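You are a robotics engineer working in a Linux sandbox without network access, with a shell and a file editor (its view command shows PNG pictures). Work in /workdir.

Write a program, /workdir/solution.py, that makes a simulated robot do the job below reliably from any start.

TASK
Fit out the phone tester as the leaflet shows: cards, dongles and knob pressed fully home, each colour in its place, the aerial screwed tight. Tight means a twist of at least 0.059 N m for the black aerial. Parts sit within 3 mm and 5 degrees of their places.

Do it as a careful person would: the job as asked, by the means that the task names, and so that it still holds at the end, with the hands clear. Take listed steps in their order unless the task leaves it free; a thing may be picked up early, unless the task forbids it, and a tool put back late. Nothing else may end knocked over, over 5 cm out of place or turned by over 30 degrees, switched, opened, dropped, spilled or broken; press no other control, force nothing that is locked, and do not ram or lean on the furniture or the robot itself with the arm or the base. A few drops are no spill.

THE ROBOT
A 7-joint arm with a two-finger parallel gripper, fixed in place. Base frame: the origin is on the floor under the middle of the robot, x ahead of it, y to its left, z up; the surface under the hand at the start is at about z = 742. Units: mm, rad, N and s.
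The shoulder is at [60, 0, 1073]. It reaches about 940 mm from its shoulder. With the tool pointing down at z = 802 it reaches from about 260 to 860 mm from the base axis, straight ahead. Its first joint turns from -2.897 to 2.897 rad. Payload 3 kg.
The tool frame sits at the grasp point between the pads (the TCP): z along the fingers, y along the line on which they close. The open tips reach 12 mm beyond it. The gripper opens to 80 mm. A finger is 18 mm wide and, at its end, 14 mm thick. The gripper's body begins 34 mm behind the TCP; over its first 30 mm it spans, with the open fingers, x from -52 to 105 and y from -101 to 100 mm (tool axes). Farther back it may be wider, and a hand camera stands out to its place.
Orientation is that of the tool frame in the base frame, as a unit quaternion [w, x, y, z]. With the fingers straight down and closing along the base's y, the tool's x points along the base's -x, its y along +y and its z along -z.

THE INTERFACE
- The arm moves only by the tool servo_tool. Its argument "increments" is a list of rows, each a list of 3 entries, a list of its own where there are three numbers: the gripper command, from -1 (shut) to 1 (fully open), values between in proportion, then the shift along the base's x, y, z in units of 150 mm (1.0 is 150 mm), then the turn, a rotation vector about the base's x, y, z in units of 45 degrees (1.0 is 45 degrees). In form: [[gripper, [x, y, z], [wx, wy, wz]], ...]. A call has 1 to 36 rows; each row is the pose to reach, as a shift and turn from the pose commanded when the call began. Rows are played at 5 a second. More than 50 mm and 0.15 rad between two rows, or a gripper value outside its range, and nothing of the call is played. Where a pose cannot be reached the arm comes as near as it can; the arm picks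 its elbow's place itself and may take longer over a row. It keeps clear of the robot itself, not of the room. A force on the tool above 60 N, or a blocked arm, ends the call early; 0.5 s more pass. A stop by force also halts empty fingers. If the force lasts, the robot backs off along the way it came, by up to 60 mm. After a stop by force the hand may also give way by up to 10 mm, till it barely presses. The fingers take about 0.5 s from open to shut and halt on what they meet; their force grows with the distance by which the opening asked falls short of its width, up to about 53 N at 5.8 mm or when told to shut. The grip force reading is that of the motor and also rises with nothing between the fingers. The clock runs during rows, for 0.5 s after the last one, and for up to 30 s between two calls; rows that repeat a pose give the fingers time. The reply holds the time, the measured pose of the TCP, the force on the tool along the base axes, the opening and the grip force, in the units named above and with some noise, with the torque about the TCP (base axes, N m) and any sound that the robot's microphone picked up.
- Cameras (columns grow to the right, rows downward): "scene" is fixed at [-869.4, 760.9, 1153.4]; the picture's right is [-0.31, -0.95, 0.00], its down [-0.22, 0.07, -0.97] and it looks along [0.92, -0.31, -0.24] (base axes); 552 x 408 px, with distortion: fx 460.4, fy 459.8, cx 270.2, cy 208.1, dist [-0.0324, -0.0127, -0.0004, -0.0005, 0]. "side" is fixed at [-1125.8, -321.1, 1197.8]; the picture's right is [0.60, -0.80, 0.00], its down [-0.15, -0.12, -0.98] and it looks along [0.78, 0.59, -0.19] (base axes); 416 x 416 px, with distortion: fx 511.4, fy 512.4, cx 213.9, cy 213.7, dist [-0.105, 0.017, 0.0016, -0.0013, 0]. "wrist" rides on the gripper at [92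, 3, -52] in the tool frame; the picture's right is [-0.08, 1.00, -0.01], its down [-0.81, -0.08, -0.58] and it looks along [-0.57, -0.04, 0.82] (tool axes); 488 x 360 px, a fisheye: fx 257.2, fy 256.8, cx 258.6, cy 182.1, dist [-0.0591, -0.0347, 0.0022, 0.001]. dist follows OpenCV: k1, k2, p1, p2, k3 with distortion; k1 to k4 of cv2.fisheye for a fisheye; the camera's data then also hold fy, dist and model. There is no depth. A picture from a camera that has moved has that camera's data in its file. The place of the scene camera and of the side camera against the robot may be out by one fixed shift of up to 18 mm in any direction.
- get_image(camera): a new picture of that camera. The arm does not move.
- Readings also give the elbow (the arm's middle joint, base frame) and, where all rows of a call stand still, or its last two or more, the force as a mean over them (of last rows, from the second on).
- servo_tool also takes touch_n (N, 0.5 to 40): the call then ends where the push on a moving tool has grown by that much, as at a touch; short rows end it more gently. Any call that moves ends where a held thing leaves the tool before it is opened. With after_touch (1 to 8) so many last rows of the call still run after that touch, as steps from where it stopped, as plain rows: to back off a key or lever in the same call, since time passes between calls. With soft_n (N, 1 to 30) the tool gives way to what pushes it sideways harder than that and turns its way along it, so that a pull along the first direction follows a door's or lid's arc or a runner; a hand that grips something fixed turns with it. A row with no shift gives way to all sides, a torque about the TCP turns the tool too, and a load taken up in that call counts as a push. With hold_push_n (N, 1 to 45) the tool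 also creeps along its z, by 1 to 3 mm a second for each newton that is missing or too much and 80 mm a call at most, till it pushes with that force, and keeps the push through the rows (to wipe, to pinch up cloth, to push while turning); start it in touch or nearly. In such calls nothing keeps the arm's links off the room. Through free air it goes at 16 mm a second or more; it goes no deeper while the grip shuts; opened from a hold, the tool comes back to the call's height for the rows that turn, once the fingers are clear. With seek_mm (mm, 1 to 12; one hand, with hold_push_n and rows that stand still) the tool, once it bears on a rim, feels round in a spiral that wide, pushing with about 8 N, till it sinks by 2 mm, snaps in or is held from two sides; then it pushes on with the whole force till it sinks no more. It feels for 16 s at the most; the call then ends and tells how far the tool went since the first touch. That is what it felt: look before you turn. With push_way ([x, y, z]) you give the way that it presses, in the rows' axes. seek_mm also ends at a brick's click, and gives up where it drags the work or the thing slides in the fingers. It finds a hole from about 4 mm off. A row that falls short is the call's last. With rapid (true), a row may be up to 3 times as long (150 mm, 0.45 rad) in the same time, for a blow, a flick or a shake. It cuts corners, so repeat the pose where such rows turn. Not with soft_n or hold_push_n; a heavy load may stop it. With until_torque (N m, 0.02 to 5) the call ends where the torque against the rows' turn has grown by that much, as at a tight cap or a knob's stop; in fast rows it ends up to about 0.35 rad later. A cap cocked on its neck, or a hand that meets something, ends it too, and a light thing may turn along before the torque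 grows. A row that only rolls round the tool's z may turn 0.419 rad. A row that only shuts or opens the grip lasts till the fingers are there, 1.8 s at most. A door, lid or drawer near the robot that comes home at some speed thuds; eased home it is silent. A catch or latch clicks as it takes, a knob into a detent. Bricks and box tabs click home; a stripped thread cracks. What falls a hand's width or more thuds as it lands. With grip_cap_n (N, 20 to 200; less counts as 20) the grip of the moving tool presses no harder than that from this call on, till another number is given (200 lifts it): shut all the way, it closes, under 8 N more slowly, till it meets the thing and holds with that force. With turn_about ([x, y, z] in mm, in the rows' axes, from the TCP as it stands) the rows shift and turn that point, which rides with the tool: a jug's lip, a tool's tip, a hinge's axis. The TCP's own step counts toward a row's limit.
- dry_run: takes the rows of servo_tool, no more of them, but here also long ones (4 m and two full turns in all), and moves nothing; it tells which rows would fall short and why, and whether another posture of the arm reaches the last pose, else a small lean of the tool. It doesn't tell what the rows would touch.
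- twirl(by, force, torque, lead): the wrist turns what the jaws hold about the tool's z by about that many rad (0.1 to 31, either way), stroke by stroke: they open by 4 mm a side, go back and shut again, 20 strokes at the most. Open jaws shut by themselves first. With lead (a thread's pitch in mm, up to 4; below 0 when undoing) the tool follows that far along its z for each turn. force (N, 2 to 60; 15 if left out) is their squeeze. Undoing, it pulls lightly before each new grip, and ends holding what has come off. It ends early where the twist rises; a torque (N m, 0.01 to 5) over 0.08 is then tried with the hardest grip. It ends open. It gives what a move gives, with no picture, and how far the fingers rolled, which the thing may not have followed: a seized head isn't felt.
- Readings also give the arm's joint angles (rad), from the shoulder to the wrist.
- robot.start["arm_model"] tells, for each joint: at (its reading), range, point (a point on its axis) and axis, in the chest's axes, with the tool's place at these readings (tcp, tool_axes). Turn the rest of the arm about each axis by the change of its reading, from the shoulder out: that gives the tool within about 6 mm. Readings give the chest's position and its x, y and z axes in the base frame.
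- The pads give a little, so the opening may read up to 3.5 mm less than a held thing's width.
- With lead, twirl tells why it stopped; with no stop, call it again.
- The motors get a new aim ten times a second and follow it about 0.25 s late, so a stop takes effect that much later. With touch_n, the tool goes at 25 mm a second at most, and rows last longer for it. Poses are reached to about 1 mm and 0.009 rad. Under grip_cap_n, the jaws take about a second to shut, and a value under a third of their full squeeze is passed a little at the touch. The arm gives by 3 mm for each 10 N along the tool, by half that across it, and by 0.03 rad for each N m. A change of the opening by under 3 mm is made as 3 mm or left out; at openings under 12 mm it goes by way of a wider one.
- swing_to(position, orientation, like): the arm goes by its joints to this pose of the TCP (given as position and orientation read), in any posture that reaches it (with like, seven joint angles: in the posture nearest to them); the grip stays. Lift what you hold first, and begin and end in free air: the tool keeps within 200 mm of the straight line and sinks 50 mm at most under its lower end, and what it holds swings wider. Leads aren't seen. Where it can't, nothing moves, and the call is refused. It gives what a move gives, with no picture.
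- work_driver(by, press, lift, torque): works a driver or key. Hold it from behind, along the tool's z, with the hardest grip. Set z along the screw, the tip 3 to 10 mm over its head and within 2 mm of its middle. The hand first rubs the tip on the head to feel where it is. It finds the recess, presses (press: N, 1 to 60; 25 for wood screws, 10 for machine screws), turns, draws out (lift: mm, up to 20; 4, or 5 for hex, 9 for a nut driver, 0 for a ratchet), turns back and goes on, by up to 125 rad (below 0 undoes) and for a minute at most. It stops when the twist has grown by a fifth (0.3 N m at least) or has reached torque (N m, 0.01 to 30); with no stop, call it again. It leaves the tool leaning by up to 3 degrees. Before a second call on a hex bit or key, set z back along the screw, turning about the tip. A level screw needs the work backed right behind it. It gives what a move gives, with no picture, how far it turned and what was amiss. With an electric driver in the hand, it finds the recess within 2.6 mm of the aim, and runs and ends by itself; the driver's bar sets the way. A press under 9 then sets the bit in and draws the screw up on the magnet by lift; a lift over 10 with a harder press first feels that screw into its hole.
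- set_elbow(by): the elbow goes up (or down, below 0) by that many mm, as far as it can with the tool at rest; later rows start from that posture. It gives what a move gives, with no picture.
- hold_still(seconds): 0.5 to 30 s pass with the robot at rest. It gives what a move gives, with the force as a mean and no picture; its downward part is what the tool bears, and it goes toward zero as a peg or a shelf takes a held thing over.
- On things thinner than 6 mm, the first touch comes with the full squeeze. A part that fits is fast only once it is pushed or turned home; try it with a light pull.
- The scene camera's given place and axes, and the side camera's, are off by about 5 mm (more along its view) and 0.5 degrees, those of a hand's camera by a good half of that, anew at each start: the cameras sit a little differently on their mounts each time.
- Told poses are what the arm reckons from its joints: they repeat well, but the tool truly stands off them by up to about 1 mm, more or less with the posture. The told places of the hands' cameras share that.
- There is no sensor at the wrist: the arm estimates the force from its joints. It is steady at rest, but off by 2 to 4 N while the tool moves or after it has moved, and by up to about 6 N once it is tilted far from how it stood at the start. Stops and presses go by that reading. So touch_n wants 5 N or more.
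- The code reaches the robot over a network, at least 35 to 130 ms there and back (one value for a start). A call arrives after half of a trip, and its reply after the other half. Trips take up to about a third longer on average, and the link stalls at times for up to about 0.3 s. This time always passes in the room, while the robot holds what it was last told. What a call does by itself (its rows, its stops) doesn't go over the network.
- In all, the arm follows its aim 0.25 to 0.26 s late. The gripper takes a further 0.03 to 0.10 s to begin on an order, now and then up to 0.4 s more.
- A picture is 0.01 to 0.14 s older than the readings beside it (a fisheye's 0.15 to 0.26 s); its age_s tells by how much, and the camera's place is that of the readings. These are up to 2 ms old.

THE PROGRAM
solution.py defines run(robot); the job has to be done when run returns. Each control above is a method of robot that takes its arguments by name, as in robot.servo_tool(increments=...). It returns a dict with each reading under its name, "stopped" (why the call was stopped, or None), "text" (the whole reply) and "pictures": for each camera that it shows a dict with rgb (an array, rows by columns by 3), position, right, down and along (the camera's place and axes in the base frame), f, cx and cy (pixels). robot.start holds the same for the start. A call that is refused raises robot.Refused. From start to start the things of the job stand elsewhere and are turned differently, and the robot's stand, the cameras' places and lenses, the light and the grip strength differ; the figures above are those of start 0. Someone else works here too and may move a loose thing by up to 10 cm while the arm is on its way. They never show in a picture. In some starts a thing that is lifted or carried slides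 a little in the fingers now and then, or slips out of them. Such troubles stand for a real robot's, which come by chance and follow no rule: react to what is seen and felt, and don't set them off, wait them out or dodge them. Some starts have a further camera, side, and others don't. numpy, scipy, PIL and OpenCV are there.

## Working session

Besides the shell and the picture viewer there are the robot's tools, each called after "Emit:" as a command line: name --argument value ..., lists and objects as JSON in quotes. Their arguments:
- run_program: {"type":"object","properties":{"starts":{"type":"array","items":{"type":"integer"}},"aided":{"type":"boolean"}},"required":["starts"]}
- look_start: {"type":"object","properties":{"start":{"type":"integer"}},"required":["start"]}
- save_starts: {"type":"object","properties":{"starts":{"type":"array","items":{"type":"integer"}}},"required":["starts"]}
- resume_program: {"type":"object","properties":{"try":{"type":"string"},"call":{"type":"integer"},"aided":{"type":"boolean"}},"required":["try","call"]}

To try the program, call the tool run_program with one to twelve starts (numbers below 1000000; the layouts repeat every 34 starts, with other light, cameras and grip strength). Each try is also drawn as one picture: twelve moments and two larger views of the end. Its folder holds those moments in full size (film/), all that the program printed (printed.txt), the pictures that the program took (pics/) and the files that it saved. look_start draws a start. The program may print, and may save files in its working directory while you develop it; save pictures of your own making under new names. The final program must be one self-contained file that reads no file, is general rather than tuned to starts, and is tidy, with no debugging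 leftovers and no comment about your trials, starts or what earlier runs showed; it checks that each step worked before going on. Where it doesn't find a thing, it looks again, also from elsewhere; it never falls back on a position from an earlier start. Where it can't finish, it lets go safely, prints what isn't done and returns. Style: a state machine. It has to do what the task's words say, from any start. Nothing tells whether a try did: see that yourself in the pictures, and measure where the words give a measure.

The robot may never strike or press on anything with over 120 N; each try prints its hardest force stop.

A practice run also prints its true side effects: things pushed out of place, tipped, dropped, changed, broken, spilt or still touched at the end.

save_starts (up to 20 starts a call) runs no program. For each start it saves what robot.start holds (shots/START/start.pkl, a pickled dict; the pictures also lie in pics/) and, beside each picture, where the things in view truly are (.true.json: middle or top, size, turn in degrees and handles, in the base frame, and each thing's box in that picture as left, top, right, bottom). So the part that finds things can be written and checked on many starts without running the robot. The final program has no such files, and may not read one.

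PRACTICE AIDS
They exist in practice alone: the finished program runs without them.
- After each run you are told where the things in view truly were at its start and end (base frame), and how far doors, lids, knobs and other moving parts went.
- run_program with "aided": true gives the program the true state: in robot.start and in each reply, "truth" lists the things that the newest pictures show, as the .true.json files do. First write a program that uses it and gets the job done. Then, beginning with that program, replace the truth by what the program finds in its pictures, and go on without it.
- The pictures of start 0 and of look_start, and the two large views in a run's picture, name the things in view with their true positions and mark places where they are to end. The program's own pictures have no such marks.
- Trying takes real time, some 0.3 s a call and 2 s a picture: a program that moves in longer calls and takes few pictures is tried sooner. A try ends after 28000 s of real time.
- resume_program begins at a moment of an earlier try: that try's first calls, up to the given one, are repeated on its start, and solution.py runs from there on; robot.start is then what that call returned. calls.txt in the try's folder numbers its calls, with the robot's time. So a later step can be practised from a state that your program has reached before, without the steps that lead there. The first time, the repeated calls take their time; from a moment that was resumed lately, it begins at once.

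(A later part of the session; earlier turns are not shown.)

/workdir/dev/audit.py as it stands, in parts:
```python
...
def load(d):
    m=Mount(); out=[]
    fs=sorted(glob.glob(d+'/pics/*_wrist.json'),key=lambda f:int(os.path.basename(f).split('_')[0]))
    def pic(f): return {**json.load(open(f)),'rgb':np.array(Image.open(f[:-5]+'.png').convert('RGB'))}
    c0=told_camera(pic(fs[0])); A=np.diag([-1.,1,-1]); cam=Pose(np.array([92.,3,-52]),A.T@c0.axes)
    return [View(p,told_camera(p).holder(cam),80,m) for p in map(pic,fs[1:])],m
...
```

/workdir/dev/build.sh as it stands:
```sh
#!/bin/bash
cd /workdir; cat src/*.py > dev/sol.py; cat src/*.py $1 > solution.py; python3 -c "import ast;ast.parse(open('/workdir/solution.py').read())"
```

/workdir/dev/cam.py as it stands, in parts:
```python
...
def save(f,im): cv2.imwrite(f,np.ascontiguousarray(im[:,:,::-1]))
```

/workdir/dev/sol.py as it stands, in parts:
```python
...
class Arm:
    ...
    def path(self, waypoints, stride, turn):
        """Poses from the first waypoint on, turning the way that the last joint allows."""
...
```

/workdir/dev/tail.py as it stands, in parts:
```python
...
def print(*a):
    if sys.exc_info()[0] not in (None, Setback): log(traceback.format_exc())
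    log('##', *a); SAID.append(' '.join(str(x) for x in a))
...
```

Emit:
run_program --starts '[235,238,34]' --aided true

```text
start 235: the program ran to its end; ended at 874 s after 477 calls; force stops 0; side effects: none; picture: runs/044_start235/film.png
truly, at the start (base frame, mm): green test card middle [573.0, 453.0, 767.0], turned 52.0 degrees; red test card middle [515.0, 380.0, 767.0], turned 52.0 degrees; black test card middle [602.0, 489.0, 767.0], turned -128.0 degrees; blue test card middle [545.0, 417.0, 767.0], turned 52.0 degrees; yellow dongle middle [892.0, 259.0, 770.0], turned -128.0 degrees; purple dongle middle [834.0, 186.0, 770.0], turned -128.0 degrees; white dongle middle [805.0, 149.0, 770.0], turned 52.0 degrees; orange dongle middle [863.0, 223.0, 770.0], turned 52.0 degrees; black aerial middle [660.0, 201.0, 783.0], turned -38.0 degrees; silver knob middle [438.0, 392.0, 746.0], turned 26.0 degrees
truly, at the end (base frame, mm): green test card middle [679.0, 404.0, 790.0], turned -38.0 degrees; red test card middle [707.0, 381.0, 790.0], turned -38.0 degrees; black test card middle [736.0, 359.0, 791.0], turned -38.0 degrees; blue test card middle [765.0, 336.0, 790.0], turned -38.0 degrees; yellow dongle middle [639.0, 353.0, 790.0], turned -39.0 degrees; purple dongle middle [667.0, 330.0, 790.0], turned 142.0 degrees; white dongle middle [695.0, 308.0, 790.0], turned -38.0 degrees; orange dongle middle [724.0, 285.0, 790.0], turned -38.0 degrees; black aerial middle [802.0, 314.0, 810.0], turned 145.0 degrees; silver knob middle [760.0, 261.0, 777.0], turned 41.0 degrees; tester leaflet middle [952.0, 501.0, 879.0], turned -43.0 degrees; duster middle [982.0, 99.0, 759.0], its own corners [[1015.0, 87.0,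 739.0], [1012.0, 182.0, 739.0], [1046.0, 139.0, 759.0], [940.0, 3.0, 739.0]], 19% lying open
0 setbacks;  ['The tester is fitted out.']

start 238: the program ran to its end; ended at 2233 s after 16385 calls; force stops 0; side effects: none; picture: runs/044_start238/film.png
truly, at the start (base frame, mm): green test card middle [-6.0, 685.0, 771.0], turned 102.0 degrees; red test card middle [13.0, 593.0, 771.0], turned 102.0 degrees; black test card middle [-16.0, 731.0, 771.0], turned -78.0 degrees; blue test card middle [3.0, 640.0, 771.0], turned 102.0 degrees; yellow dongle middle [356.0, 762.0, 774.0], turned 102.0 degrees; orange dongle middle [346.0, 808.0, 774.0], turned -78.0 degrees; white dongle middle [366.0, 716.0, 774.0], turned 102.0 degrees; purple dongle middle [375.0, 670.0, 774.0], turned -78.0 degrees; black aerial middle [243.0, 592.0, 787.0], turned 12.0 degrees; silver knob middle [25.0, 498.0, 750.0], turned -90.0 degrees
truly, at the end (base frame, mm): green test card middle [-6.0, 685.0, 771.0], turned 102.0 degrees; red test card middle [13.0, 593.0, 771.0], turned 102.0 degrees; black test card middle [-16.0, 731.0, 771.0], turned -78.0 degrees; blue test card middle [3.0, 640.0, 771.0], turned 102.0 degrees; yellow dongle middle [356.0, 762.0, 774.0], turned 102.0 degrees; orange dongle middle [346.0, 808.0, 774.0], turned -78.0 degrees; white dongle middle [366.0, 716.0, 774.0], turned 102.0 degrees; purple dongle middle [375.0, 670.0, 774.0], turned -78.0 degrees; black aerial middle [243.0, 592.0, 787.0], turned 12.0 degrees; silver knob middle [25.0, 498.0, 750.0], turned -90.0 degrees; tester leaflet middle [202.0, 1008.0, 885.0], turned 9.0 degrees
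11 setbacks;  ['Not done: everything.']

start 34: the program ran to its end; ended at 101 s after 21 calls; force stops 0; side effects: none; picture: runs/044_start34/film.png
truly, at the start (base frame, mm): green test card middle [-6.0, 685.0, 771.0], turned 102.0 degrees; red test card middle [13.0, 593.0, 771.0], turned 102.0 degrees; black test card middle [-16.0, 731.0, 771.0], turned -78.0 degrees; blue test card middle [3.0, 640.0, 771.0], turned 102.0 degrees; yellow dongle middle [356.0, 762.0, 774.0], turned 102.0 degrees; orange dongle middle [346.0, 808.0, 774.0], turned -78.0 degrees; white dongle middle [366.0, 716.0, 774.0], turned 102.0 degrees; black aerial middle [234.0, 593.0, 787.0], turned 3.0 degrees; silver knob middle [25.0, 498.0, 750.0], turned -90.0 degrees
truly, at the end (base frame, mm): green test card middle [-6.0, 685.0, 771.0], turned 102.0 degrees; red test card middle [13.0, 593.0, 771.0], turned 102.0 degrees; black test card middle [-16.0, 731.0, 771.0], turned -78.0 degrees; blue test card middle [3.0, 640.0, 771.0], turned 102.0 degrees; yellow dongle middle [356.0, 762.0, 774.0], turned 102.0 degrees; orange dongle middle [346.0, 808.0, 774.0], turned -78.0 degrees; white dongle middle [366.0, 716.0, 774.0], turned 102.0 degrees; black aerial middle [234.0, 593.0, 787.0], turned 3.0 degrees; silver knob middle [25.0, 498.0, 750.0], turned -90.0 degrees
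11 setbacks;  ['Not done: everything.']
```

```bash
cd /workdir; ls runs | tail -8; cut -c1-330 runs/044_start34/log.txt | head -40; echo; head -8 runs/044_start238/log.txt | cut -c1-330; grep -v dry_r runs/044_start238/log.txt | cut -c1-330 | head -30
```

```text
042_start238
042_start245
042_start262
042_start263
042_start264
044_start235
044_start238
044_start34
1 LOCATE  get_i
2 SURVEY  set_e by t 4.7 [-402.9 -274.2  361.8]  F [-0.2 -1.4 -0.4] w 80.1 q7 1.69/2.13 el 164  {'out of reach, approached as far as the arm can': 'row 1'}
## SURVEY bench: there is no free way
3 LOCATE  get_i
4 SURVEY  set_e by t 14.8 [-404.3 -274.3  362.8]  F [-0.6 -1.3 -0.3] w 80.1 q7 1.72/2.13 el 153  {'out of reach, approached as far as the arm can': 'row 1'}
## SURVEY bench: there is no free way
5 LOCATE  get_i
6 SURVEY  set_e by t 24.8 [-401.2 -273.5  360.6]  F [-0.6 -1.5 -0.2] w 80.1 q7 1.72/2.13 el 153  {'out of reach, approached as far as the arm can': 'row 1'}
## SURVEY bench: there is no free way
7 LOCATE  get_i
8 SURVEY  set_e by t 35.0 [-402.3 -274.   361.5]  F [-0.6 -1.4 -0.4] w 80.1 q7 1.72/2.13 el 153  {'out of reach, approached as far as the arm can': 'row 1'}
## SURVEY bench: there is no free way
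9 LOCATE  get_i
10 SURVEY  set_e by t 44.6 [-403.  -274.2  362. ]  F [-0.5 -1.2 -0.4] w 80.1 q7 1.72/2.13 el 153  {'out of reach, approached as far as the arm can': 'row 1'}
## SURVEY bench: there is no free way
11 LOCATE  get_i
12 SURVEY  set_e by t 54.2 [-402.8 -274.4  361.9]  F [-0.6 -1.3 -0.3] w 80.1 q7 1.72/2.13 el 153  {'out of reach, approached as far as the arm can': 'row 1'}
## SURVEY bench: there is no free way
13 LOCATE  get_i
14 SURVEY  set_e by t 63.9 [-404.3 -274.5  362.9]  F [-0.7 -1.3 -0.3] w 80.1 q7 1.72/2.13 el 153  {'out of reach, approached as far as the arm can': 'row 1'}
## SURVEY bench: there is no free way
15 LOCATE  get_i
16 SURVEY  set_e by t 73.7 [-401.8 -273.6  360.9]  F [-0.6 -1.2 -0.3] w 80.1 q7 1.72/2.13 el 153  {'out of reach, approached as far as the arm can': 'row 1'}
## SURVEY bench: there is no free way
17 LOCATE  get_i
18 SURVEY  set_e by t 83.9 [-402.6 -274.3  361.8]  F [-0.8 -1.2 -0.3] w 80.1 q7 1.72/2.13 el 153  {'out of reach, approached as far as the arm can': 'row 1'}
## SURVEY bench: there is no free way
19 LOCATE  get_i
20 SURVEY  set_e by t 94.3 [-401.  -273.5  360.4]  F [-0.6 -1.2 -0.3] w 80.1 q7 1.72/2.13 el 153  {'out of reach, approached as far as the arm can': 'row 1'}
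## SURVEY bench: there is no free way
21 WITHDRAW  set_e by t 101.1 [-401.  -273.5  360.4]  F [-0.7 -1.2 -0.3] w 80.1 q7 1.72/2.13 el 153  {'out of reach, approached as far as the arm can': 'row 1'}
## WITHDRAW bench: there is no free way
## Not done: everything.
cpu 90.788482961

1 LOCATE  get_i
2 SURVEY  set_e by t 4.6 [-362.1 -300.4  318.6]  F [0.2 0.1 0.3] w 79.9 q7 1.45/2.02 el 211  {'out of reach, approached as far as the arm can': 'row 1'}
3 SURVEY  dry_r {'would fall short': "row 2, 3, 4, 5, 6 (row 2: the arm would meet the robot's body; short by 45.0 mm and 0.209 rad; another posture of the arm reaches the last pose)"}
4 SURVEY  dry_r {'would fall short': "row 2, 3, 4, 5, 6 (row 2: the arm would meet the robot's body; short by 45.0 mm and 0.209 rad; another posture of the arm reaches the last pose)"}
5 SURVEY  dry_r {'would fall short': "row 2, 3, 4, 5, 6, 7 (row 2: the arm would meet the robot's body; short by 45.0 mm and 0.192 rad; another posture of the arm reaches the last pose)"}
6 SURVEY  dry_r {'would fall short': "row 2, 3, 4, 5, 6 (row 2: the arm would meet the robot's body; short by 45.0 mm and 0.192 rad; another posture of the arm reaches the last pose)"}
7 SURVEY  dry_r {'would fall short': "row 2, 3, 4, 5, 6 (row 2: the arm would meet the robot's body; short by 43.0 mm and 0.209 rad; another posture of the arm reaches the last pose)"}
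8 SURVEY  dry_r {'would fall short': "row 2, 3, 4, 5, 6 (row 2: the arm would meet the robot's body; short by 42.0 mm and 0.209 rad; another posture of the arm reaches the last pose)"}
1 LOCATE  get_i
2 SURVEY  set_e by t 4.6 [-362.1 -300.4  318.6]  F [0.2 0.1 0.3] w 79.9 q7 1.45/2.02 el 211  {'out of reach, approached as far as the arm can': 'row 1'}
113 SURVEY  servo  t 21.0 [-275.5 -208.7  279.9]  F [-1.2 -0.8 -0.3] w 79.9 q7 0.48/1.35 el 312  {'out of reach, approached as far as the arm can': "row 6 (row 6: the arm would meet the robot's body; short by 33.0 mm and 0.14 rad)"}
## SURVEY bench: the arm fell short
114 LOCATE  get_i
115 SURVEY  set_e by t 25.6 [-275.8 -209.3  281.9]  F [-0.8 -0.9 -0.2] w 79.9 q7 0.48/1.36 el 312  {'out of reach, approached as far as the arm can': 'row 1'}
119 SURVEY  servo  t 27.2 [-275.8 -209.2  281.9]  F [ 0.2 -1.1 -0.1] w 79.9 q7 0.48/1.36 el 311  
120 SURVEY  set_e by t 28.1 [-275.8 -209.2  281.9]  F [ 0.4 -0.9 -0.6] w 79.9 q7 0.48/1.36 el 311  {'out of reach, approached as far as the arm can': 'row 1'}
125 SURVEY  servo  t 29.8 [-275.9 -209.3  280.7]  F [-0.2 -0.4  1.5] w 79.9 q7 0.47/1.35 el 311  
126 SURVEY  set_e by t 30.7 [-275.9 -209.3  280.7]  F [-0.1 -0.2  1.6] w 79.9 q7 0.47/1.35 el 311  {'out of reach, approached as far as the arm can': 'row 1'}
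131 SURVEY  servo  t 32.4 [-275.  -208.8  281.6]  F [-0.6 -0.4  0.5] w 79.9 q7 0.47/1.36 el 311  
132 SURVEY  set_e by t 33.3 [-275.  -208.8  281.6]  F [-0.9 -0.5  0.5] w 79.9 q7 0.47/1.36 el 311  {'out of reach, approached as far as the arm can': 'row 1'}
307 SURVEY  servo  t 56.1 [-189.6  -71.9  184.1]  F [ 0.  -0.7  0.7] w 79.9 q7 0.00/0.72 el 293  
308 SURVEY  set_e by t 57.0 [-189.6  -71.8  184.1]  F [-0.2 -1.3  0.7] w 79.9 q7 0.00/0.72 el 293  {'out of reach, approached as far as the arm can': 'row 1'}
309 SURVEY  get_i
310 SURVEY  set_e by t 60.0 [-189.6  -71.8  184.2]  F [ 0.1 -1.2  0.6] w 79.9 q7 0.00/0.72 el 293  {'out of reach, approached as far as the arm can': 'row 1'}
314 SURVEY  servo  t 61.9 [-189.8  -72.3  242.1]  F [ 0.8 -0.8  1.7] w 79.9 q7 0.00/0.73 el 289  
315 SURVEY  set_e by t 62.8 [-189.7  -72.4  242. ]  F [ 1.  -0.6  1.4] w 79.9 q7 0.00/0.73 el 289  {'out of reach, approached as far as the arm can': 'row 1'}
320 SURVEY  servo  t 64.5 [-189.4  -71.9  230.8]  F [ 0.6 -0.7  0.8] w 79.9 q7 0.00/0.73 el 291  
321 SURVEY  set_e by t 65.4 [-189.4  -71.9  230.8]  F [ 0.5 -0.9  1. ] w 79.9 q7 0.00/0.73 el 291  {'out of reach, approached as far as the arm can': 'row 1'}
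326 SURVEY  servo  t 67.1 [-189.7  -72.   219.5]  F [ 0.5 -0.4  0.1] w 79.9 q7 0.00/0.72 el 291  
327 SURVEY  set_e by t 68.0 [-189.7  -72.   219.5]  F [ 0.6 -0.6  0.3] w 79.9 q7 0.00/0.72 el 291  {'out of reach, approached as far as the arm can': 'row 1'}
766 SURVEY  servo  t 120.0 [-184.1 -160.5  200.6]  F [-0.5 -1.5 -0.6] w 79.9 q7 -0.70/0.15 el 301  
767 SURVEY  set_e by t 120.8 [-184.1 -160.5  200.6]  F [-0.4 -2.  -0.7] w 79.9 q7 -0.70/0.15 el 301  {'out of reach, approached as far as the arm can': 'row 1'}
768 SURVEY  get_i
769 SURVEY  set_e by t 121.8 [-184.1 -160.5  200.6]  F [-0.3 -1.8 -0.6] w 79.9 q7 -0.70/0.15 el 301  {'out of reach, approached as far as the arm can': 'row 1'}
773 SURVEY  servo  t 123.7 [-183.7 -160.3  242.2]  F [-0.2 -0.7 -0.4] w 79.9 q7 -0.69/0.15 el 299  
774 SURVEY  set_e by t 124.5 [-183.6 -160.2  242.2]  F [ 0.2 -0.5 -0.9] w 79.9 q7 -0.69/0.15 el 299  {'out of reach, approached as far as the arm can': 'row 1'}
779 SURVEY  servo  t 126.2 [-183.8 -160.5  234.6]  F [-0.7 -0.9  0.6] w 79.9 q7 -0.69/0.15 el 299  
780 SURVEY  set_e by t 127.1 [-183.8 -160.4  234.6]  F [-0.4 -1.   0.7] w 79.9 q7 -0.69/0.15 el 299  {'out of reach, approached as far as the arm can': 'row 1'}
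```

```bash
cd /workdir; cat > solution.py <<'E'
import numpy as np
from scipy.spatial.transform import Rotation
def run(robot):
    r=robot.start; sh=np.array([60,0,1073.])
    def show(tag,r): print(tag,r['position'],r['joint angles'],r['elbow'],r['stopped'],r['time_s'])
    show('start',r)
    p=np.array(r['position']); b=np.arctan2(p[1],p[0]-60)
    A=Rotation.from_rotvec((0,0,b)).as_matrix()*(-1,1,-1); q=np.roll(Rotation.from_matrix(A).as_quat(),1)
    for rad in (None,510,600):
        P=p.copy()
        if rad: P[:2]=sh[:2]+rad*np.array([np.cos(b),np.sin(b)])
        for share in (1,.5,.25,.5,1):
            like=np.array(r['joint angles'])*(1-share)+share*np.array([b,.2,0,2,0,.9,0])
            try:
                r=robot.swing_to(position=P.tolist(),orientation=q.tolist(),like=like.tolist()); show((rad,share),r)
                if share==1: break
            except robot.Refused as e: print(rad,share,e)
E
```

```text
(no output)
```

Emit:
run_program --starts '[238,34]' --aided true

```text
start 238: the program ran to its end; ended at 1 s after 15 calls; force stops 0; side effects: none; picture: runs/045_start238/film.png
truly, at the start (base frame, mm): green test card middle [-6.0, 685.0, 771.0], turned 102.0 degrees; red test card middle [13.0, 593.0, 771.0], turned 102.0 degrees; black test card middle [-16.0, 731.0, 771.0], turned -78.0 degrees; blue test card middle [3.0, 640.0, 771.0], turned 102.0 degrees; yellow dongle middle [356.0, 762.0, 774.0], turned 102.0 degrees; orange dongle middle [346.0, 808.0, 774.0], turned -78.0 degrees; white dongle middle [366.0, 716.0, 774.0], turned 102.0 degrees; purple dongle middle [375.0, 670.0, 774.0], turned -78.0 degrees; black aerial middle [243.0, 592.0, 787.0], turned 12.0 degrees; silver knob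 middle [25.0, 498.0, 750.0], turned -90.0 degrees
truly, at the end (base frame, mm): green test card middle [-6.0, 685.0, 771.0], turned 102.0 degrees; red test card middle [13.0, 593.0, 771.0], turned 102.0 degrees; black test card middle [-16.0, 731.0, 771.0], turned -78.0 degrees; blue test card middle [3.0, 640.0, 771.0], turned 102.0 degrees; yellow dongle middle [356.0, 762.0, 774.0], turned 102.0 degrees; orange dongle middle [346.0, 808.0, 774.0], turned -78.0 degrees; white dongle middle [366.0, 716.0, 774.0], turned 102.0 degrees; purple dongle middle [375.0, 670.0, 774.0], turned -78.0 degrees; black aerial middle [243.0, 592.0, 787.0], turned 12.0 degrees; silver knob middle [25.0, 498.0, 750.0], turned -90.0 degrees
start [-110.5, 361.4, 1059.6] [0.895, -0.827, 0.979, 2.503, 0.696, 1.269, 1.445] [-119.9, -115.0, 1321.0] None 0.0
None 1 it found no way there; nothing moved
None 0.5 it found no way there; nothing moved
None 0.25 it found no way there; nothing moved
None 0.5 it found no way there; nothing moved
None 1 it found no way there; nothing moved
510 1 it found no way there; nothing moved
510 0.5 it found no way there; nothing moved
510 0.25 it found no way there; nothing moved
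510 0.5 it found no way there; nothing moved
510 1 it found no way there; nothing moved
600 1 it found no way there; nothing moved
600 0.5 it found no way there; nothing moved
600 0.25 it found no way there; nothing moved
600 0.5 it found no way there; nothing moved
600 1 it found no way there; nothing moved

start 34: the program ran to its end; ended at 2 s after 15 calls; force stops 0; side effects: none; picture: runs/045_start34/film.png
truly, at the start (base frame, mm): green test card middle [-6.0, 685.0, 771.0], turned 102.0 degrees; red test card middle [13.0, 593.0, 771.0], turned 102.0 degrees; black test card middle [-16.0, 731.0, 771.0], turned -78.0 degrees; blue test card middle [3.0, 640.0, 771.0], turned 102.0 degrees; yellow dongle middle [356.0, 762.0, 774.0], turned 102.0 degrees; orange dongle middle [346.0, 808.0, 774.0], turned -78.0 degrees; white dongle middle [366.0, 716.0, 774.0], turned 102.0 degrees; black aerial middle [234.0, 593.0, 787.0], turned 3.0 degrees; silver knob middle [25.0, 498.0, 750.0], turned -90.0 degrees
truly, at the end (base frame, mm): green test card middle [-6.0, 685.0, 771.0], turned 102.0 degrees; red test card middle [13.0, 593.0, 771.0], turned 102.0 degrees; black test card middle [-16.0, 731.0, 771.0], turned -78.0 degrees; blue test card middle [3.0, 640.0, 771.0], turned 102.0 degrees; yellow dongle middle [356.0, 762.0, 774.0], turned 102.0 degrees; orange dongle middle [346.0, 808.0, 774.0], turned -78.0 degrees; white dongle middle [366.0, 716.0, 774.0], turned 102.0 degrees; black aerial middle [234.0, 593.0, 787.0], turned 3.0 degrees; silver knob middle [25.0, 498.0, 750.0], turned -90.0 degrees
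start [-168.3, 366.9, 1102.1] [0.972, -0.73, 0.969, 2.346, 0.602, 1.316, 1.628] [-95.0, -107.1, 1340.0] None 0.0
None 1 it found no way there; nothing moved
None 0.5 it found no way there; nothing moved
None 0.25 it found no way there; nothing moved
None 0.5 it found no way there; nothing moved
None 1 it found no way there; nothing moved
510 1 it found no way there; nothing moved
510 0.5 it found no way there; nothing moved
510 0.25 it found no way there; nothing moved
510 0.5 it found no way there; nothing moved
510 1 it found no way there; nothing moved
600 1 it found no way there; nothing moved
600 0.5 it found no way there; nothing moved
600 0.25 it found no way there; nothing moved
600 0.5 it found no way there; nothing moved
600 1 it found no way there; nothing moved
```

Emit:
resume_program --try "044_start238" --call 113 --aided true

```text
start 238: the program ran to its end; ended at 22 s after 15 calls; force stops 0; side effects: none; picture: runs/046_start238/film.png
truly, at the start (base frame, mm): green test card middle [-6.0, 685.0, 771.0], turned 102.0 degrees; red test card middle [13.0, 593.0, 771.0], turned 102.0 degrees; black test card middle [-16.0, 731.0, 771.0], turned -78.0 degrees; blue test card middle [3.0, 640.0, 771.0], turned 102.0 degrees; yellow dongle middle [356.0, 762.0, 774.0], turned 102.0 degrees; orange dongle middle [346.0, 808.0, 774.0], turned -78.0 degrees; white dongle middle [366.0, 716.0, 774.0], turned 102.0 degrees; purple dongle middle [375.0, 670.0, 774.0], turned -78.0 degrees; black aerial middle [243.0, 592.0, 787.0], turned 12.0 degrees; silver knob middle [25.0, 498.0, 750.0], turned -90.0 degrees
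truly, at the end (base frame, mm): green test card middle [-6.0, 685.0, 771.0], turned 102.0 degrees; red test card middle [13.0, 593.0, 771.0], turned 102.0 degrees; black test card middle [-16.0, 731.0, 771.0], turned -78.0 degrees; blue test card middle [3.0, 640.0, 771.0], turned 102.0 degrees; yellow dongle middle [356.0, 762.0, 774.0], turned 102.0 degrees; orange dongle middle [346.0, 808.0, 774.0], turned -78.0 degrees; white dongle middle [366.0, 716.0, 774.0], turned 102.0 degrees; purple dongle middle [375.0, 670.0, 774.0], turned -78.0 degrees; black aerial middle [243.0, 592.0, 787.0], turned 12.0 degrees; silver knob middle [25.0, 498.0, 750.0], turned -90.0 degrees
start [-43.4, 468.1, 1020.5] [0.202, -1.59, 1.241, 2.375, 1.374, 1.593, 0.478] [-266.2, 13.0, 1093.1] None 21.0
None 1 it found no way there; nothing moved
None 0.5 it found no way there; nothing moved
None 0.25 it found no way there; nothing moved
None 0.5 it found no way there; nothing moved
None 1 it found no way there; nothing moved
510 1 it found no way there; nothing moved
510 0.5 it found no way there; nothing moved
510 0.25 it found no way there; nothing moved
510 0.5 it found no way there; nothing moved
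510 1 it found no way there; nothing moved
600 1 it found no way there; nothing moved
600 0.5 it found no way there; nothing moved
600 0.25 it found no way there; nothing moved
600 0.5 it found no way there; nothing moved
600 1 it found no way there; nothing moved
```

```bash
cd /workdir && dev/build.sh && cp dev/solution_042.py solution.py && ls runs | tail -4
```

```text
044_start34
045_start238
045_start34
046_start238
```

```bash
cd /workdir && ls runs/045_start238/pics runs/045_start34/pics runs/046_start238/film | head -40; python3 - <<'E'
from PIL import Image
import glob
fs=['start0/pics/000_scene.png']+glob.glob('runs/045_start238/pics/000_s*.png')+glob.glob('runs/045_start34/pics/000_s*.png')+sorted(glob.glob('runs/046_start238/film/*.png'))[-1:]
print(fs)
S=Image.new('RGB',(640*3,480*2))
for i,f in enumerate(fs[:6]):
    im=Image.open(f).convert('RGB'); im.thumbnail((640,480)); S.paste(im,(i%3*640,i//3*480))
S.save('v/a.png')
import pickle
s=pickle.load(open('shots/238/start.pkl','rb')); print(s['arm_model'])
E
grep -h "swing" runs/0[2-4]*/log.txt | cut -c1-200 | head -20
```

```text
runs/045_start238/pics:
000_scene.json
000_scene.png
000_side.json
000_side.png
000_wrist.json
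000_wrist.png

runs/045_start34/pics:
000_scene.json
000_scene.png
000_side.json
000_side.png
000_wrist.json
000_wrist.png

runs/046_start238/film:
00_0s.png
01_0s.png
02_5s.png
03_5s.png
04_10s.png
05_10s.png
06_15s.png
07_15s.png
08_21s.png
09_21s.png
10_22s.png
11_22s.png
['start0/pics/000_scene.png', 'runs/045_start238/pics/000_scene.png', 'runs/045_start238/pics/000_side.png', 'runs/045_start34/pics/000_scene.png', 'runs/045_start34/pics/000_side.png', 'runs/046_start238/film/11_22s.png']
{'at': [0.89553, -0.82798, 0.97878, 2.50333, 0.69726, 1.26938, 1.44478], 'range': [[-2.86234, 2.86234], [-1.72788, 1.72788], [-2.86234, 2.86234], [0.10472, 3.03687], [-2.86234, 2.86234], [-0.57596, 3.12414], [-3.64774, 2.07694]], 'point': [[60.0, 0.0, 0.0], [60.0, 0.0, 0.0], [-85.5, -181.7, 213.7], [-119.5, -114.6, 247.6], [-121.6, 274.4, 193.6], [-121.6, 274.4, 193.6], [-110.3, 361.5, 86.5]], 'axis': [[0.0, 0.0, 1.0], [-0.7805, 0.6251, 0.0], [-0.4605, -0.575, 0.6763], [-0.7864, -0.0892, -0.6113], [0.1244, 0.9463, -0.2982], [-0.9914, 0.131, 0.0021], [-0.0023, -0.0012, -1.0]], 'slides': [False, False, False, False, False, False, False], 'tcp': [-110.6, 361.4, -13.5], 'tool_axes': [[-1.0, 0.0054, 0.0023], [0.0054, 1.0, -0.0012], [-0.0023, -0.0012, -1.0]]}
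#> swing red card [1.215, 0.332, 0.0, 1.869, 0.0, 0.941, 0.003]
186 FIND red card swing position,orientation,like t 330.2 [ -0.2 -81.8 235. ]  F [-0.4 -1.2  0.1] w 12.0 q7 0.00/0.00 el 0  
#> swing red card [1.204, 0.332, 0.01, 1.869, -0.003, 0.939, 0.003]
222 FIND red card swing position,orientation,like t 398.4 [ -0.2 -81.4 235.1]  F [-0.2  0.   0.7] w 12.0 q7 0.00/0.00 el -1  
#> swing yellow dongle [1.286, 0.257, 0.009, 2.021, -0.002, 0.866, 0.005]
316 PICK yellow dongle swing position,orientation,like t 542.5 [  0.3 -76.7 220.8]  F [ 1.3 -0.4  1.1] w 39.1 q7 0.01/0.01 el 0  
#> swing knob [1.257, 0.255, 0.038, 2.023, -0.012, 0.86, 0.009]
510 FIND knob swing position,orientation,like t 869.0 [  0.6 -76.7 221.3]  F [ 0.  -0.6  0.2] w 12.0 q7 0.01/-0.00 el -2  
#> swing red card [0.834, 0.279, -0.019, 1.998, 0.007, 0.864, 0.0]
226 FIND red card swing position,orientation,like t 378.0 [  0.3 -78.6 226.8]  F [0.6 0.6 0.4] w 52.0 q7 0.00/0.00 el 0  
#> swing knob [1.138, 0.41, -0.091, 1.777, 0.045, 0.962, -0.028]
706 FIND knob swing position,orientation,like t 1309.4 [ -0.1 -78.4 223.2]  F [-0.8 -1.6  0.1] w 79.9 q7 -0.03/-0.00 el 9  
#> swing aerial [0.983, 0.342, -0.108, 1.852, 0.045, 0.948, -0.026]
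458 FIND aerial swing position,orientation,like t 817.0 [ -0.  -82.4 237. ]  F [ 0.7 -0.9 -0.1] w 12.2 q7 -0.03/0.00 el 9  
#> swing orange dongle [0.885, 0.138, 0.003, 2.187, 0.005, 0.813, -0.002]
347 FIND orange dongle swing position,orientation,like t 611.0 [  0.  -82.  235.3]  F [ 2.1 -0.6 -0.5] w 11.9 q7 -0.00/0.00 el 0  
#> swing green card [1.203, 0.367, -0.019, 1.794, 0.009, 0.977, -0.009]
135 FIND green card swing position,orientation,like t 264.4 [  0.3 -82.3 237.1]  F [-0.6 -2.6  0.7] w 59.6 q7 -0.01/-0.00 el 1  
```

View /workdir/v/a.png

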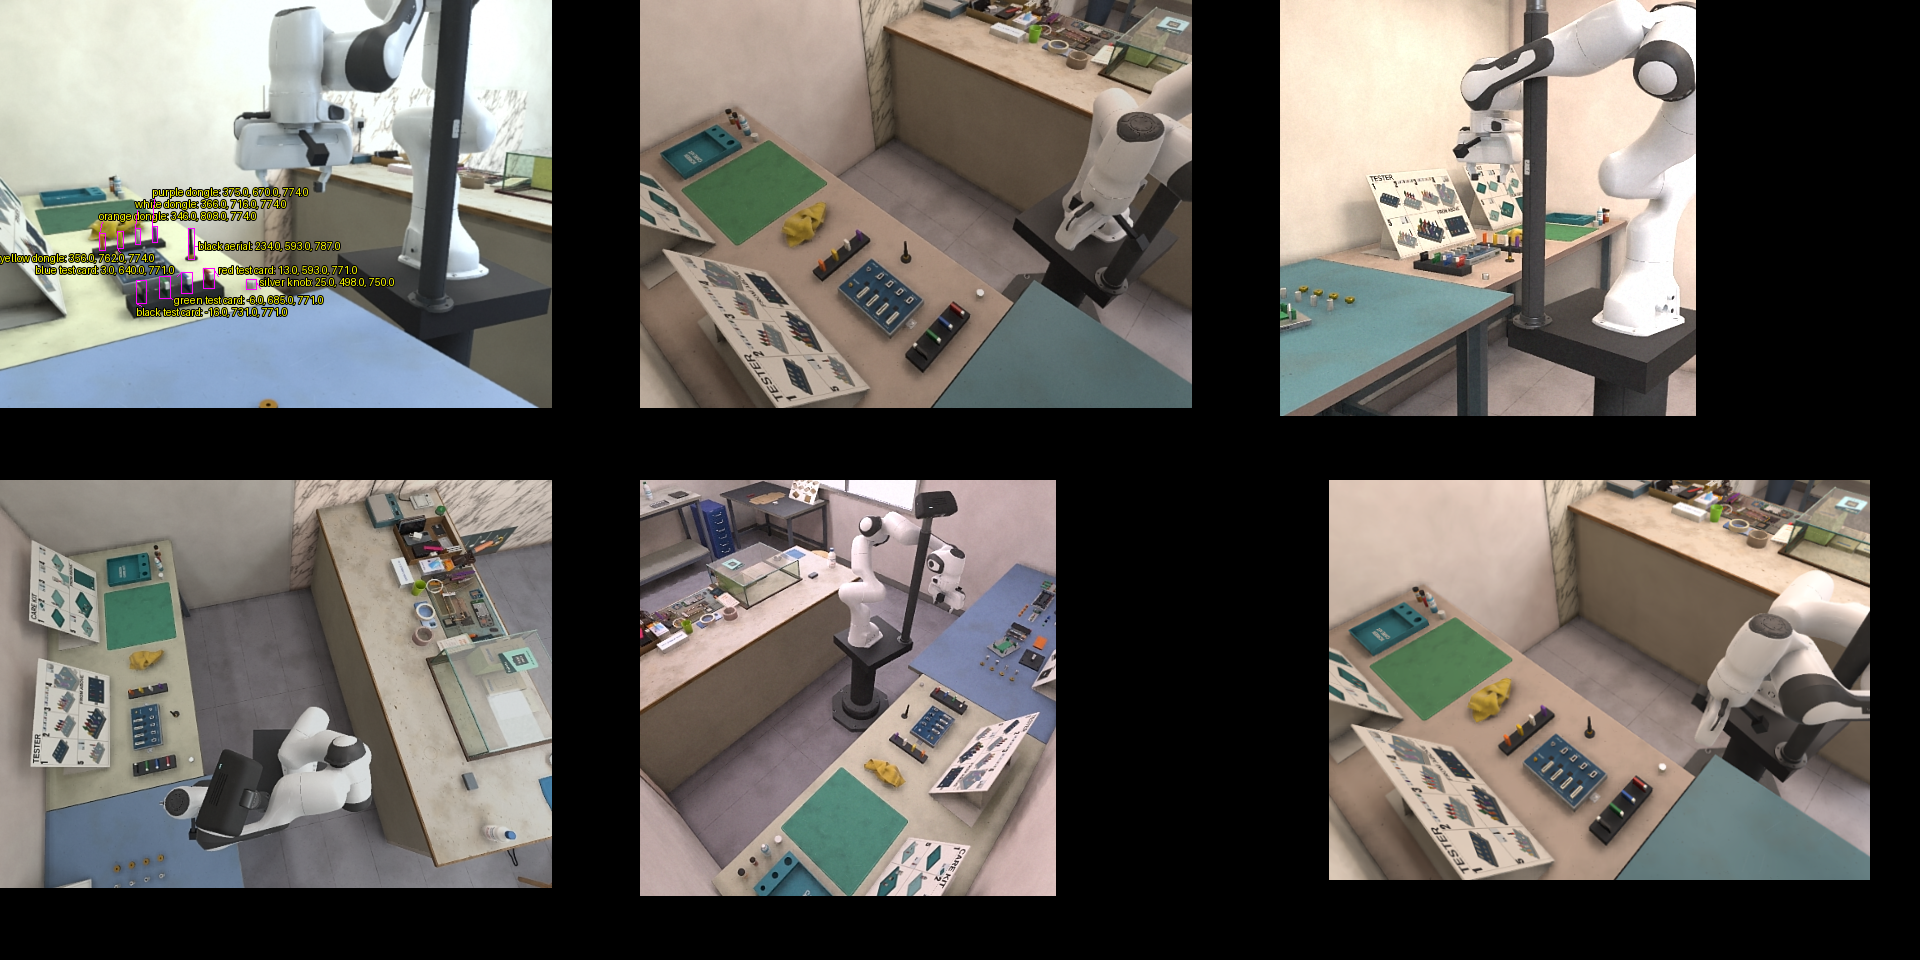

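```bash
cd /workdir
cat dev/cam.py | head -50; python3 - <<'E'
import json,numpy as np,cv2
def ray(f,u,v):
    c=json.load(open(f)); K=np.array([[c['f'],0,c['cx']],[0,c.get('fy',c['f']),c['cy']],[0,0,1]])
    x,y=cv2.undistortPoints(np.float64([[[u,v]]]),K,np.array(c.get('dist',[0]*5),float))[0,0]
    return np.array(c['position']),x*np.array(c['right'])+y*np.array(c['down'])+np.array(c['along'])
for f,u,v in (('start0/pics/000_scene.json',441,305),('runs/045_start238/pics/000_side.json',1532-1280,323),('runs/045_start238/pics/000_scene.json',1121-640,286),('runs/045_start34/pics/000_side.json',905-640,641-480)):
    p,d=ray(f,u,v); print(p,[(p+d*(z-p[2])/d[2]).round() for z in (740,760)])
E
```

```text
import numpy as np, cv2, json, glob, pickle
from scipy.spatial.transform import Rotation as Rot
def load(f):
    d=json.load(open(f[:-4]+'.json')); d={k:(np.array(v,float) if isinstance(v,list) else v) for k,v in d.items()}
    d['rgb']=cv2.imread(f)[:,:,::-1].copy(); return d
def proj(c,P,cal=np.zeros(6)):
    A=np.array([c['right'],c['down'],c['along']])
    X=((np.asarray(P,float)-c['position'])@A.T-cal[:3])@Rot.from_rotvec(cal[3:]).as_matrix()
    r=np.hypot(X[...,0],X[...,1])+1e-9; t=np.arctan2(r,X[...,2]); k=c['dist']; t2=t*t
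    td=t*(1+t2*(k[0]+t2*(k[1]+t2*(k[2]+t2*k[3]))))
    td=np.where(t>1.25,10,td)
    return np.stack([c['f']*td*X[...,0]/r+c['cx'],c['fy']*td*X[...,1]/r+c['cy']],-1)
def ortho(c,o,a,b,ra,rb,res,cal=np.zeros(6)):
    A,B=np.meshgrid(np.arange(ra[0],ra[1],res),np.arange(rb[1],rb[0],-res))
    uv=proj(c,o+A[...,None]*a+B[...,None]*b,cal).astype(np.float32)
    return cv2.remap(c['rgb'],uv[...,0],uv[...,1],cv2.INTER_CUBIC)
def grid(im,ra,rb,res,st=10):
    im=im.copy(); ov=im.copy()
    for x in range(int(np.ceil(ra[0]/st))*st,int(ra[1]),st):
        X=int((x-ra[0])/res); cv2.line(ov,(X,0),(X,9999),(255,255,0),1); cv2.putText(im,str(x),(X+1,10),0,0.35,(255,0,0),1);cv2.putText(ov,str(x),(X+1,10),0,0.35,(255,0,0),1)
    for y in range(int(np.ceil(rb[0]/st))*st,int(rb[1]),st):
        Y=int((rb[1]-y)/res); cv2.line(ov,(0,Y),(9999,Y),(255,255,0),1); cv2.putText(im,str(y),(0,Y-1),0,0.35,(255,0,0),1);cv2.putText(ov,str(y),(0,Y-1),0,0.35,(255,0,0),1)
    return cv2.addWeighted(im,.8,ov,.2,0)
def truth(s):
    th={}
    for f in glob.glob(f'/workdir/shots/{s}/pics/*.true.json'):
        for t in json.load(open(f))['things']: th[t['name']]=t
    return th
def save(f,im): cv2.imwrite(f,np.ascontiguousarray(im[:,:,::-1]))
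[-869.4  760.9 1153.4] [array([-163.,  160.,  740.]), array([-197.,  189.,  760.])]
[-1065.9  -536.6  1153.8] [array([-176.,  159.,  740.]), array([-219.,  126.,  760.])]
[-328.7  947.7 1742.7] [array([-201.,  135.,  740.]), array([-203.,  151.,  760.])]
[1057.  1153.8 2025. ] [array([-166.,  175.,  740.]), array([-147.,  190.,  760.])]
```

```bash
cd /workdir && cat > dev/fk.py <<'E'
import json,numpy as np,cv2,pickle
from scipy.spatial.transform import Rotation
S0=pickle.load(open('/workdir/shots/238/start.pkl','rb')); M=S0['arm_model']; CH=np.array(S0['chest position'])
def fk(q):
    P=np.array(M['point']+[M['tcp']],float); A=np.array(M['axis'],float); T=np.array(M['tool_axes']).T
    for i in range(7):
        R=Rotation.from_rotvec(A[i]*(q[i]-M['at'][i])).as_matrix(); P[i+1:]=(P[i+1:]-P[i])@R.T+P[i]; A[i+1:]=A[i+1:]@R.T; T=R@T
    return P+CH,A,T
def skel(q):
    P,A,T=fk(q); return np.array([P[1],P[2],P[3],P[4]-384*A[4],P[4],P[6],P[7]])
def proj(f,X):
    c=json.load(open(f)); K=np.array([[c['f'],0,c['cx']],[0,c.get('fy',c['f']),c['cy']],[0,0,1]])
    Y=(np.array(X,float)-c['position'])@np.array([c['right'],c['down'],c['along']]).T
    return cv2.projectPoints(Y,np.zeros(3),np.zeros(3),K,np.array(c.get('dist',[0]*5),float))[0][:,0]
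E
cd dev && python3 - <<'E'
from fk import *
ims=[]
for f,q in (('../runs/045_start238/pics/000_side',M['at']),('../runs/045_start34/pics/000_side',[0.972,-0.73,0.969,2.346,0.602,1.316,1.628]),('../runs/045_start34/pics/000_scene',[0.972,-0.73,0.969,2.346,0.602,1.316,1.628])):
    im=cv2.resize(cv2.imread(f+'.png'),None,fx=3,fy=3,interpolation=cv2.INTER_CUBIC)
    cv2.polylines(im,[np.int32(3*proj(f+'.json',skel(q)))],False,(0,0,255),2)
    m=np.int32(3*proj(f+'.json',[(-170,160,z) for z in range(740,1700,100)])); cv2.polylines(im,[m],False,(0,255,0),1)
    for p in m: cv2.circle(im,tuple(p),3,(0,255,0),-1)
    c=np.clip(m[4],(330,450),(im.shape[1]-330,im.shape[0]-450)); ims.append(im[c[1]-450:c[1]+450,c[0]-330:c[0]+330]); print(skel(q).round())
cv2.imwrite('../v/a.png',np.hstack(ims)); print(skel([0.202,-1.59,1.241,2.375,1.374,1.593,0.478]).round())
E
```

```text
[[  60.   -0. 1073.]
 [ -85. -182. 1287.]
 [-119. -115. 1321.]
 [-169.  -89. 1381.]
 [-122.  274. 1267.]
 [-110.  361. 1160.]
 [-110.  361. 1060.]]
[[  60.   -0. 1073.]
 [ -59. -174. 1309.]
 [ -95. -107. 1340.]
 [-143.  -93. 1405.]
 [-163.  278. 1309.]
 [-168.  366. 1202.]
 [-168.  366. 1102.]]
[[  60.   -0. 1073.]
 [ -59. -174. 1309.]
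 [ -95. -107. 1340.]
 [-143.  -93. 1405.]
 [-163.  278. 1309.]
 [-168.  366. 1202.]
 [-168.  366. 1102.]]
[[  60.   -0. 1073.]
 [-249.  -63. 1067.]
 [-266.   13. 1094.]
 [-333.   56. 1112.]
 [-115.  358. 1203.]
 [ -53.  449. 1118.]
 [ -43.  468. 1021.]]
```

View /workdir/v/a.png

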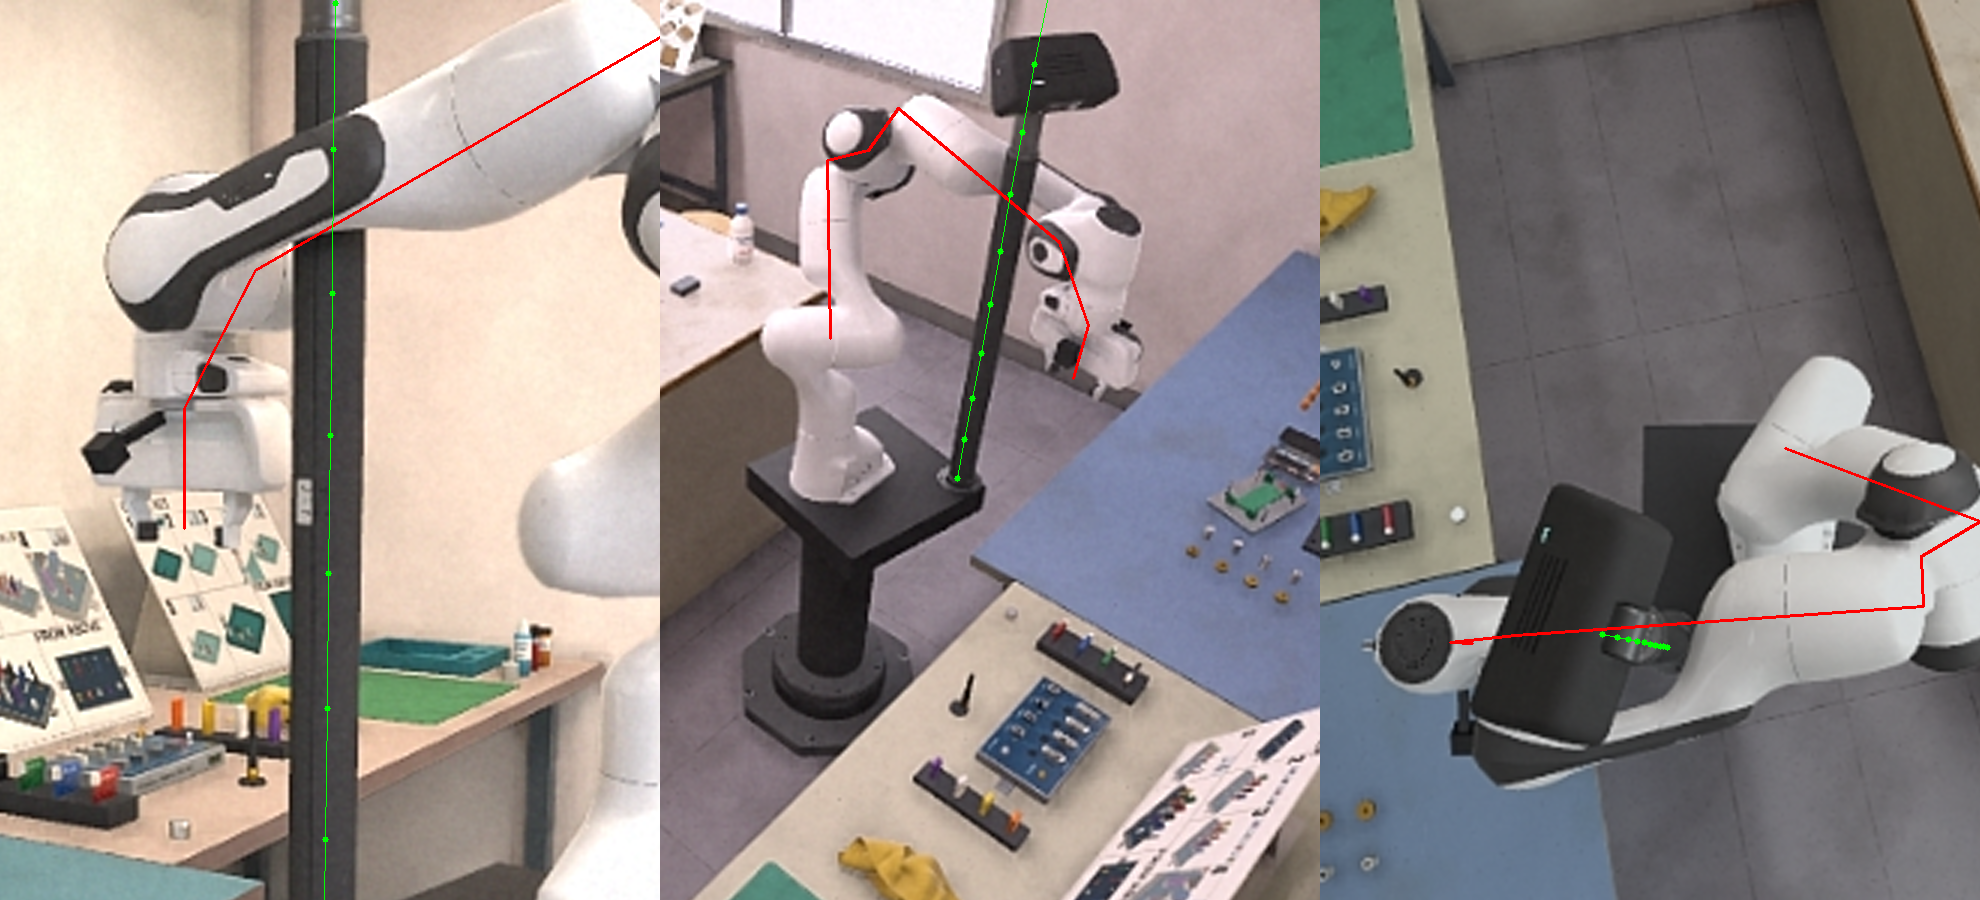

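```bash
cd /workdir; python3 - <<'E'
import pickle,glob,numpy as np
out={}
for f in glob.glob('/workdir/shots/*/start.pkl'):
    out[int(f.split('/')[-2])]=pickle.load(open(f,'rb'))['position']
import json
for f in glob.glob('/workdir/runs/0[1-4]*/pics/000_wrist.json'):
    n=int(f.split('_start')[1].split('/')[0].split('_')[0]); p=json.load(open(f))['position']; out.setdefault(n,[p[0]+92,p[1],p[2]-52])
for l in range(34):
    print(l,[(n,int(np.degrees(np.arctan2(p[1],p[0]-60))),int(np.hypot(p[1],p[0]-60))) for n,p in sorted(out.items()) if n%34==l])
E
```

```text
0 [(0, 114, 522), (34, 121, 432), (68, 73, 460), (102, 118, 538), (204, 52, 506), (238, 115, 399)]
1 [(1, 24, 387), (35, 14, 386), (69, 94, 392), (205, 34, 504)]
2 [(2, 78, 510), (36, 26, 486), (70, 32, 463), (206, 39, 452)]
3 [(3, 91, 429), (37, 102, 402), (71, 71, 453), (207, 46, 496)]
4 [(4, 71, 419), (38, 71, 411), (72, 1, 350), (208, 59, 355)]
5 [(5, 12, 477), (39, 36, 479), (73, 88, 386), (209, 84, 414)]
6 [(6, 96, 404), (40, 56, 511), (74, 116, 515), (210, 97, 462)]
7 [(7, 100, 436), (41, 18, 356), (75, 72, 518), (211, 70, 426), (245, 22, 404)]
8 [(8, 84, 525), (42, 55, 528), (76, 42, 443), (212, 116, 508)]
9 [(9, 78, 525), (43, 98, 441), (77, 43, 447), (213, 58, 525)]
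10 [(10, 31, 432), (44, 27, 375), (78, 8, 427), (214, 59, 524)]
11 [(11, -26, 469), (45, -24, 466), (79, -41, 444), (215, 4, 428)]
12 [(12, 4, 347), (46, 7, 428), (80, -6, 454), (216, -38, 440)]
13 [(13, 87, 511), (47, 117, 511), (81, 83, 397), (217, 64, 461)]
14 [(14, 64, 454), (48, 20, 356), (82, 69, 445), (218, 11, 424)]
15 [(15, 60, 499), (49, 33, 433), (83, 67, 468), (219, 32, 420)]
16 [(16, 30, 500), (50, 11, 425), (84, 26, 463), (220, -10, 432)]
17 [(17, 29, 431), (51, 77, 487), (85, 84, 539), (221, 68, 445)]
18 [(18, 115, 472), (52, 92, 460), (86, 91, 455), (222, 77, 499)]
19 [(19, 83, 501), (87, 46, 449), (223, 41, 435)]
20 [(20, 98, 491), (54, 89, 452), (88, 63, 512), (224, 49, 514)]
21 [(21, -60, 487), (89, -26, 420), (225, -50, 431)]
22 [(22, 90, 403), (90, 6, 362), (226, 18, 383)]
23 [(23, 50, 519), (57, 11, 416), (91, 52, 524), (227, 23, 438)]
24 [(24, 116, 508), (58, 81, 507), (92, 39, 444), (228, 107, 414), (262, 60, 425)]
25 [(25, 94, 495), (93, 76, 376), (229, 95, 471), (263, 111, 522)]
26 [(26, 73, 539), (94, 44, 447), (230, 66, 473), (264, 92, 520)]
27 [(27, 57, 498), (95, 108, 500), (231, 117, 505)]
28 [(28, 65, 420), (96, 84, 435), (232, 50, 522)]
29 [(29, 100, 431), (97, 93, 464), (233, 38, 389)]
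30 [(30, 99, 459), (98, 118, 579), (234, 114, 506)]
31 [(31, 12, 352), (99, 29, 430), (235, 46, 444)]
32 [(32, 58, 525), (100, 38, 485), (236, 81, 524)]
33 [(33, 37, 419), (101, 96, 373), (237, 102, 482)]
```

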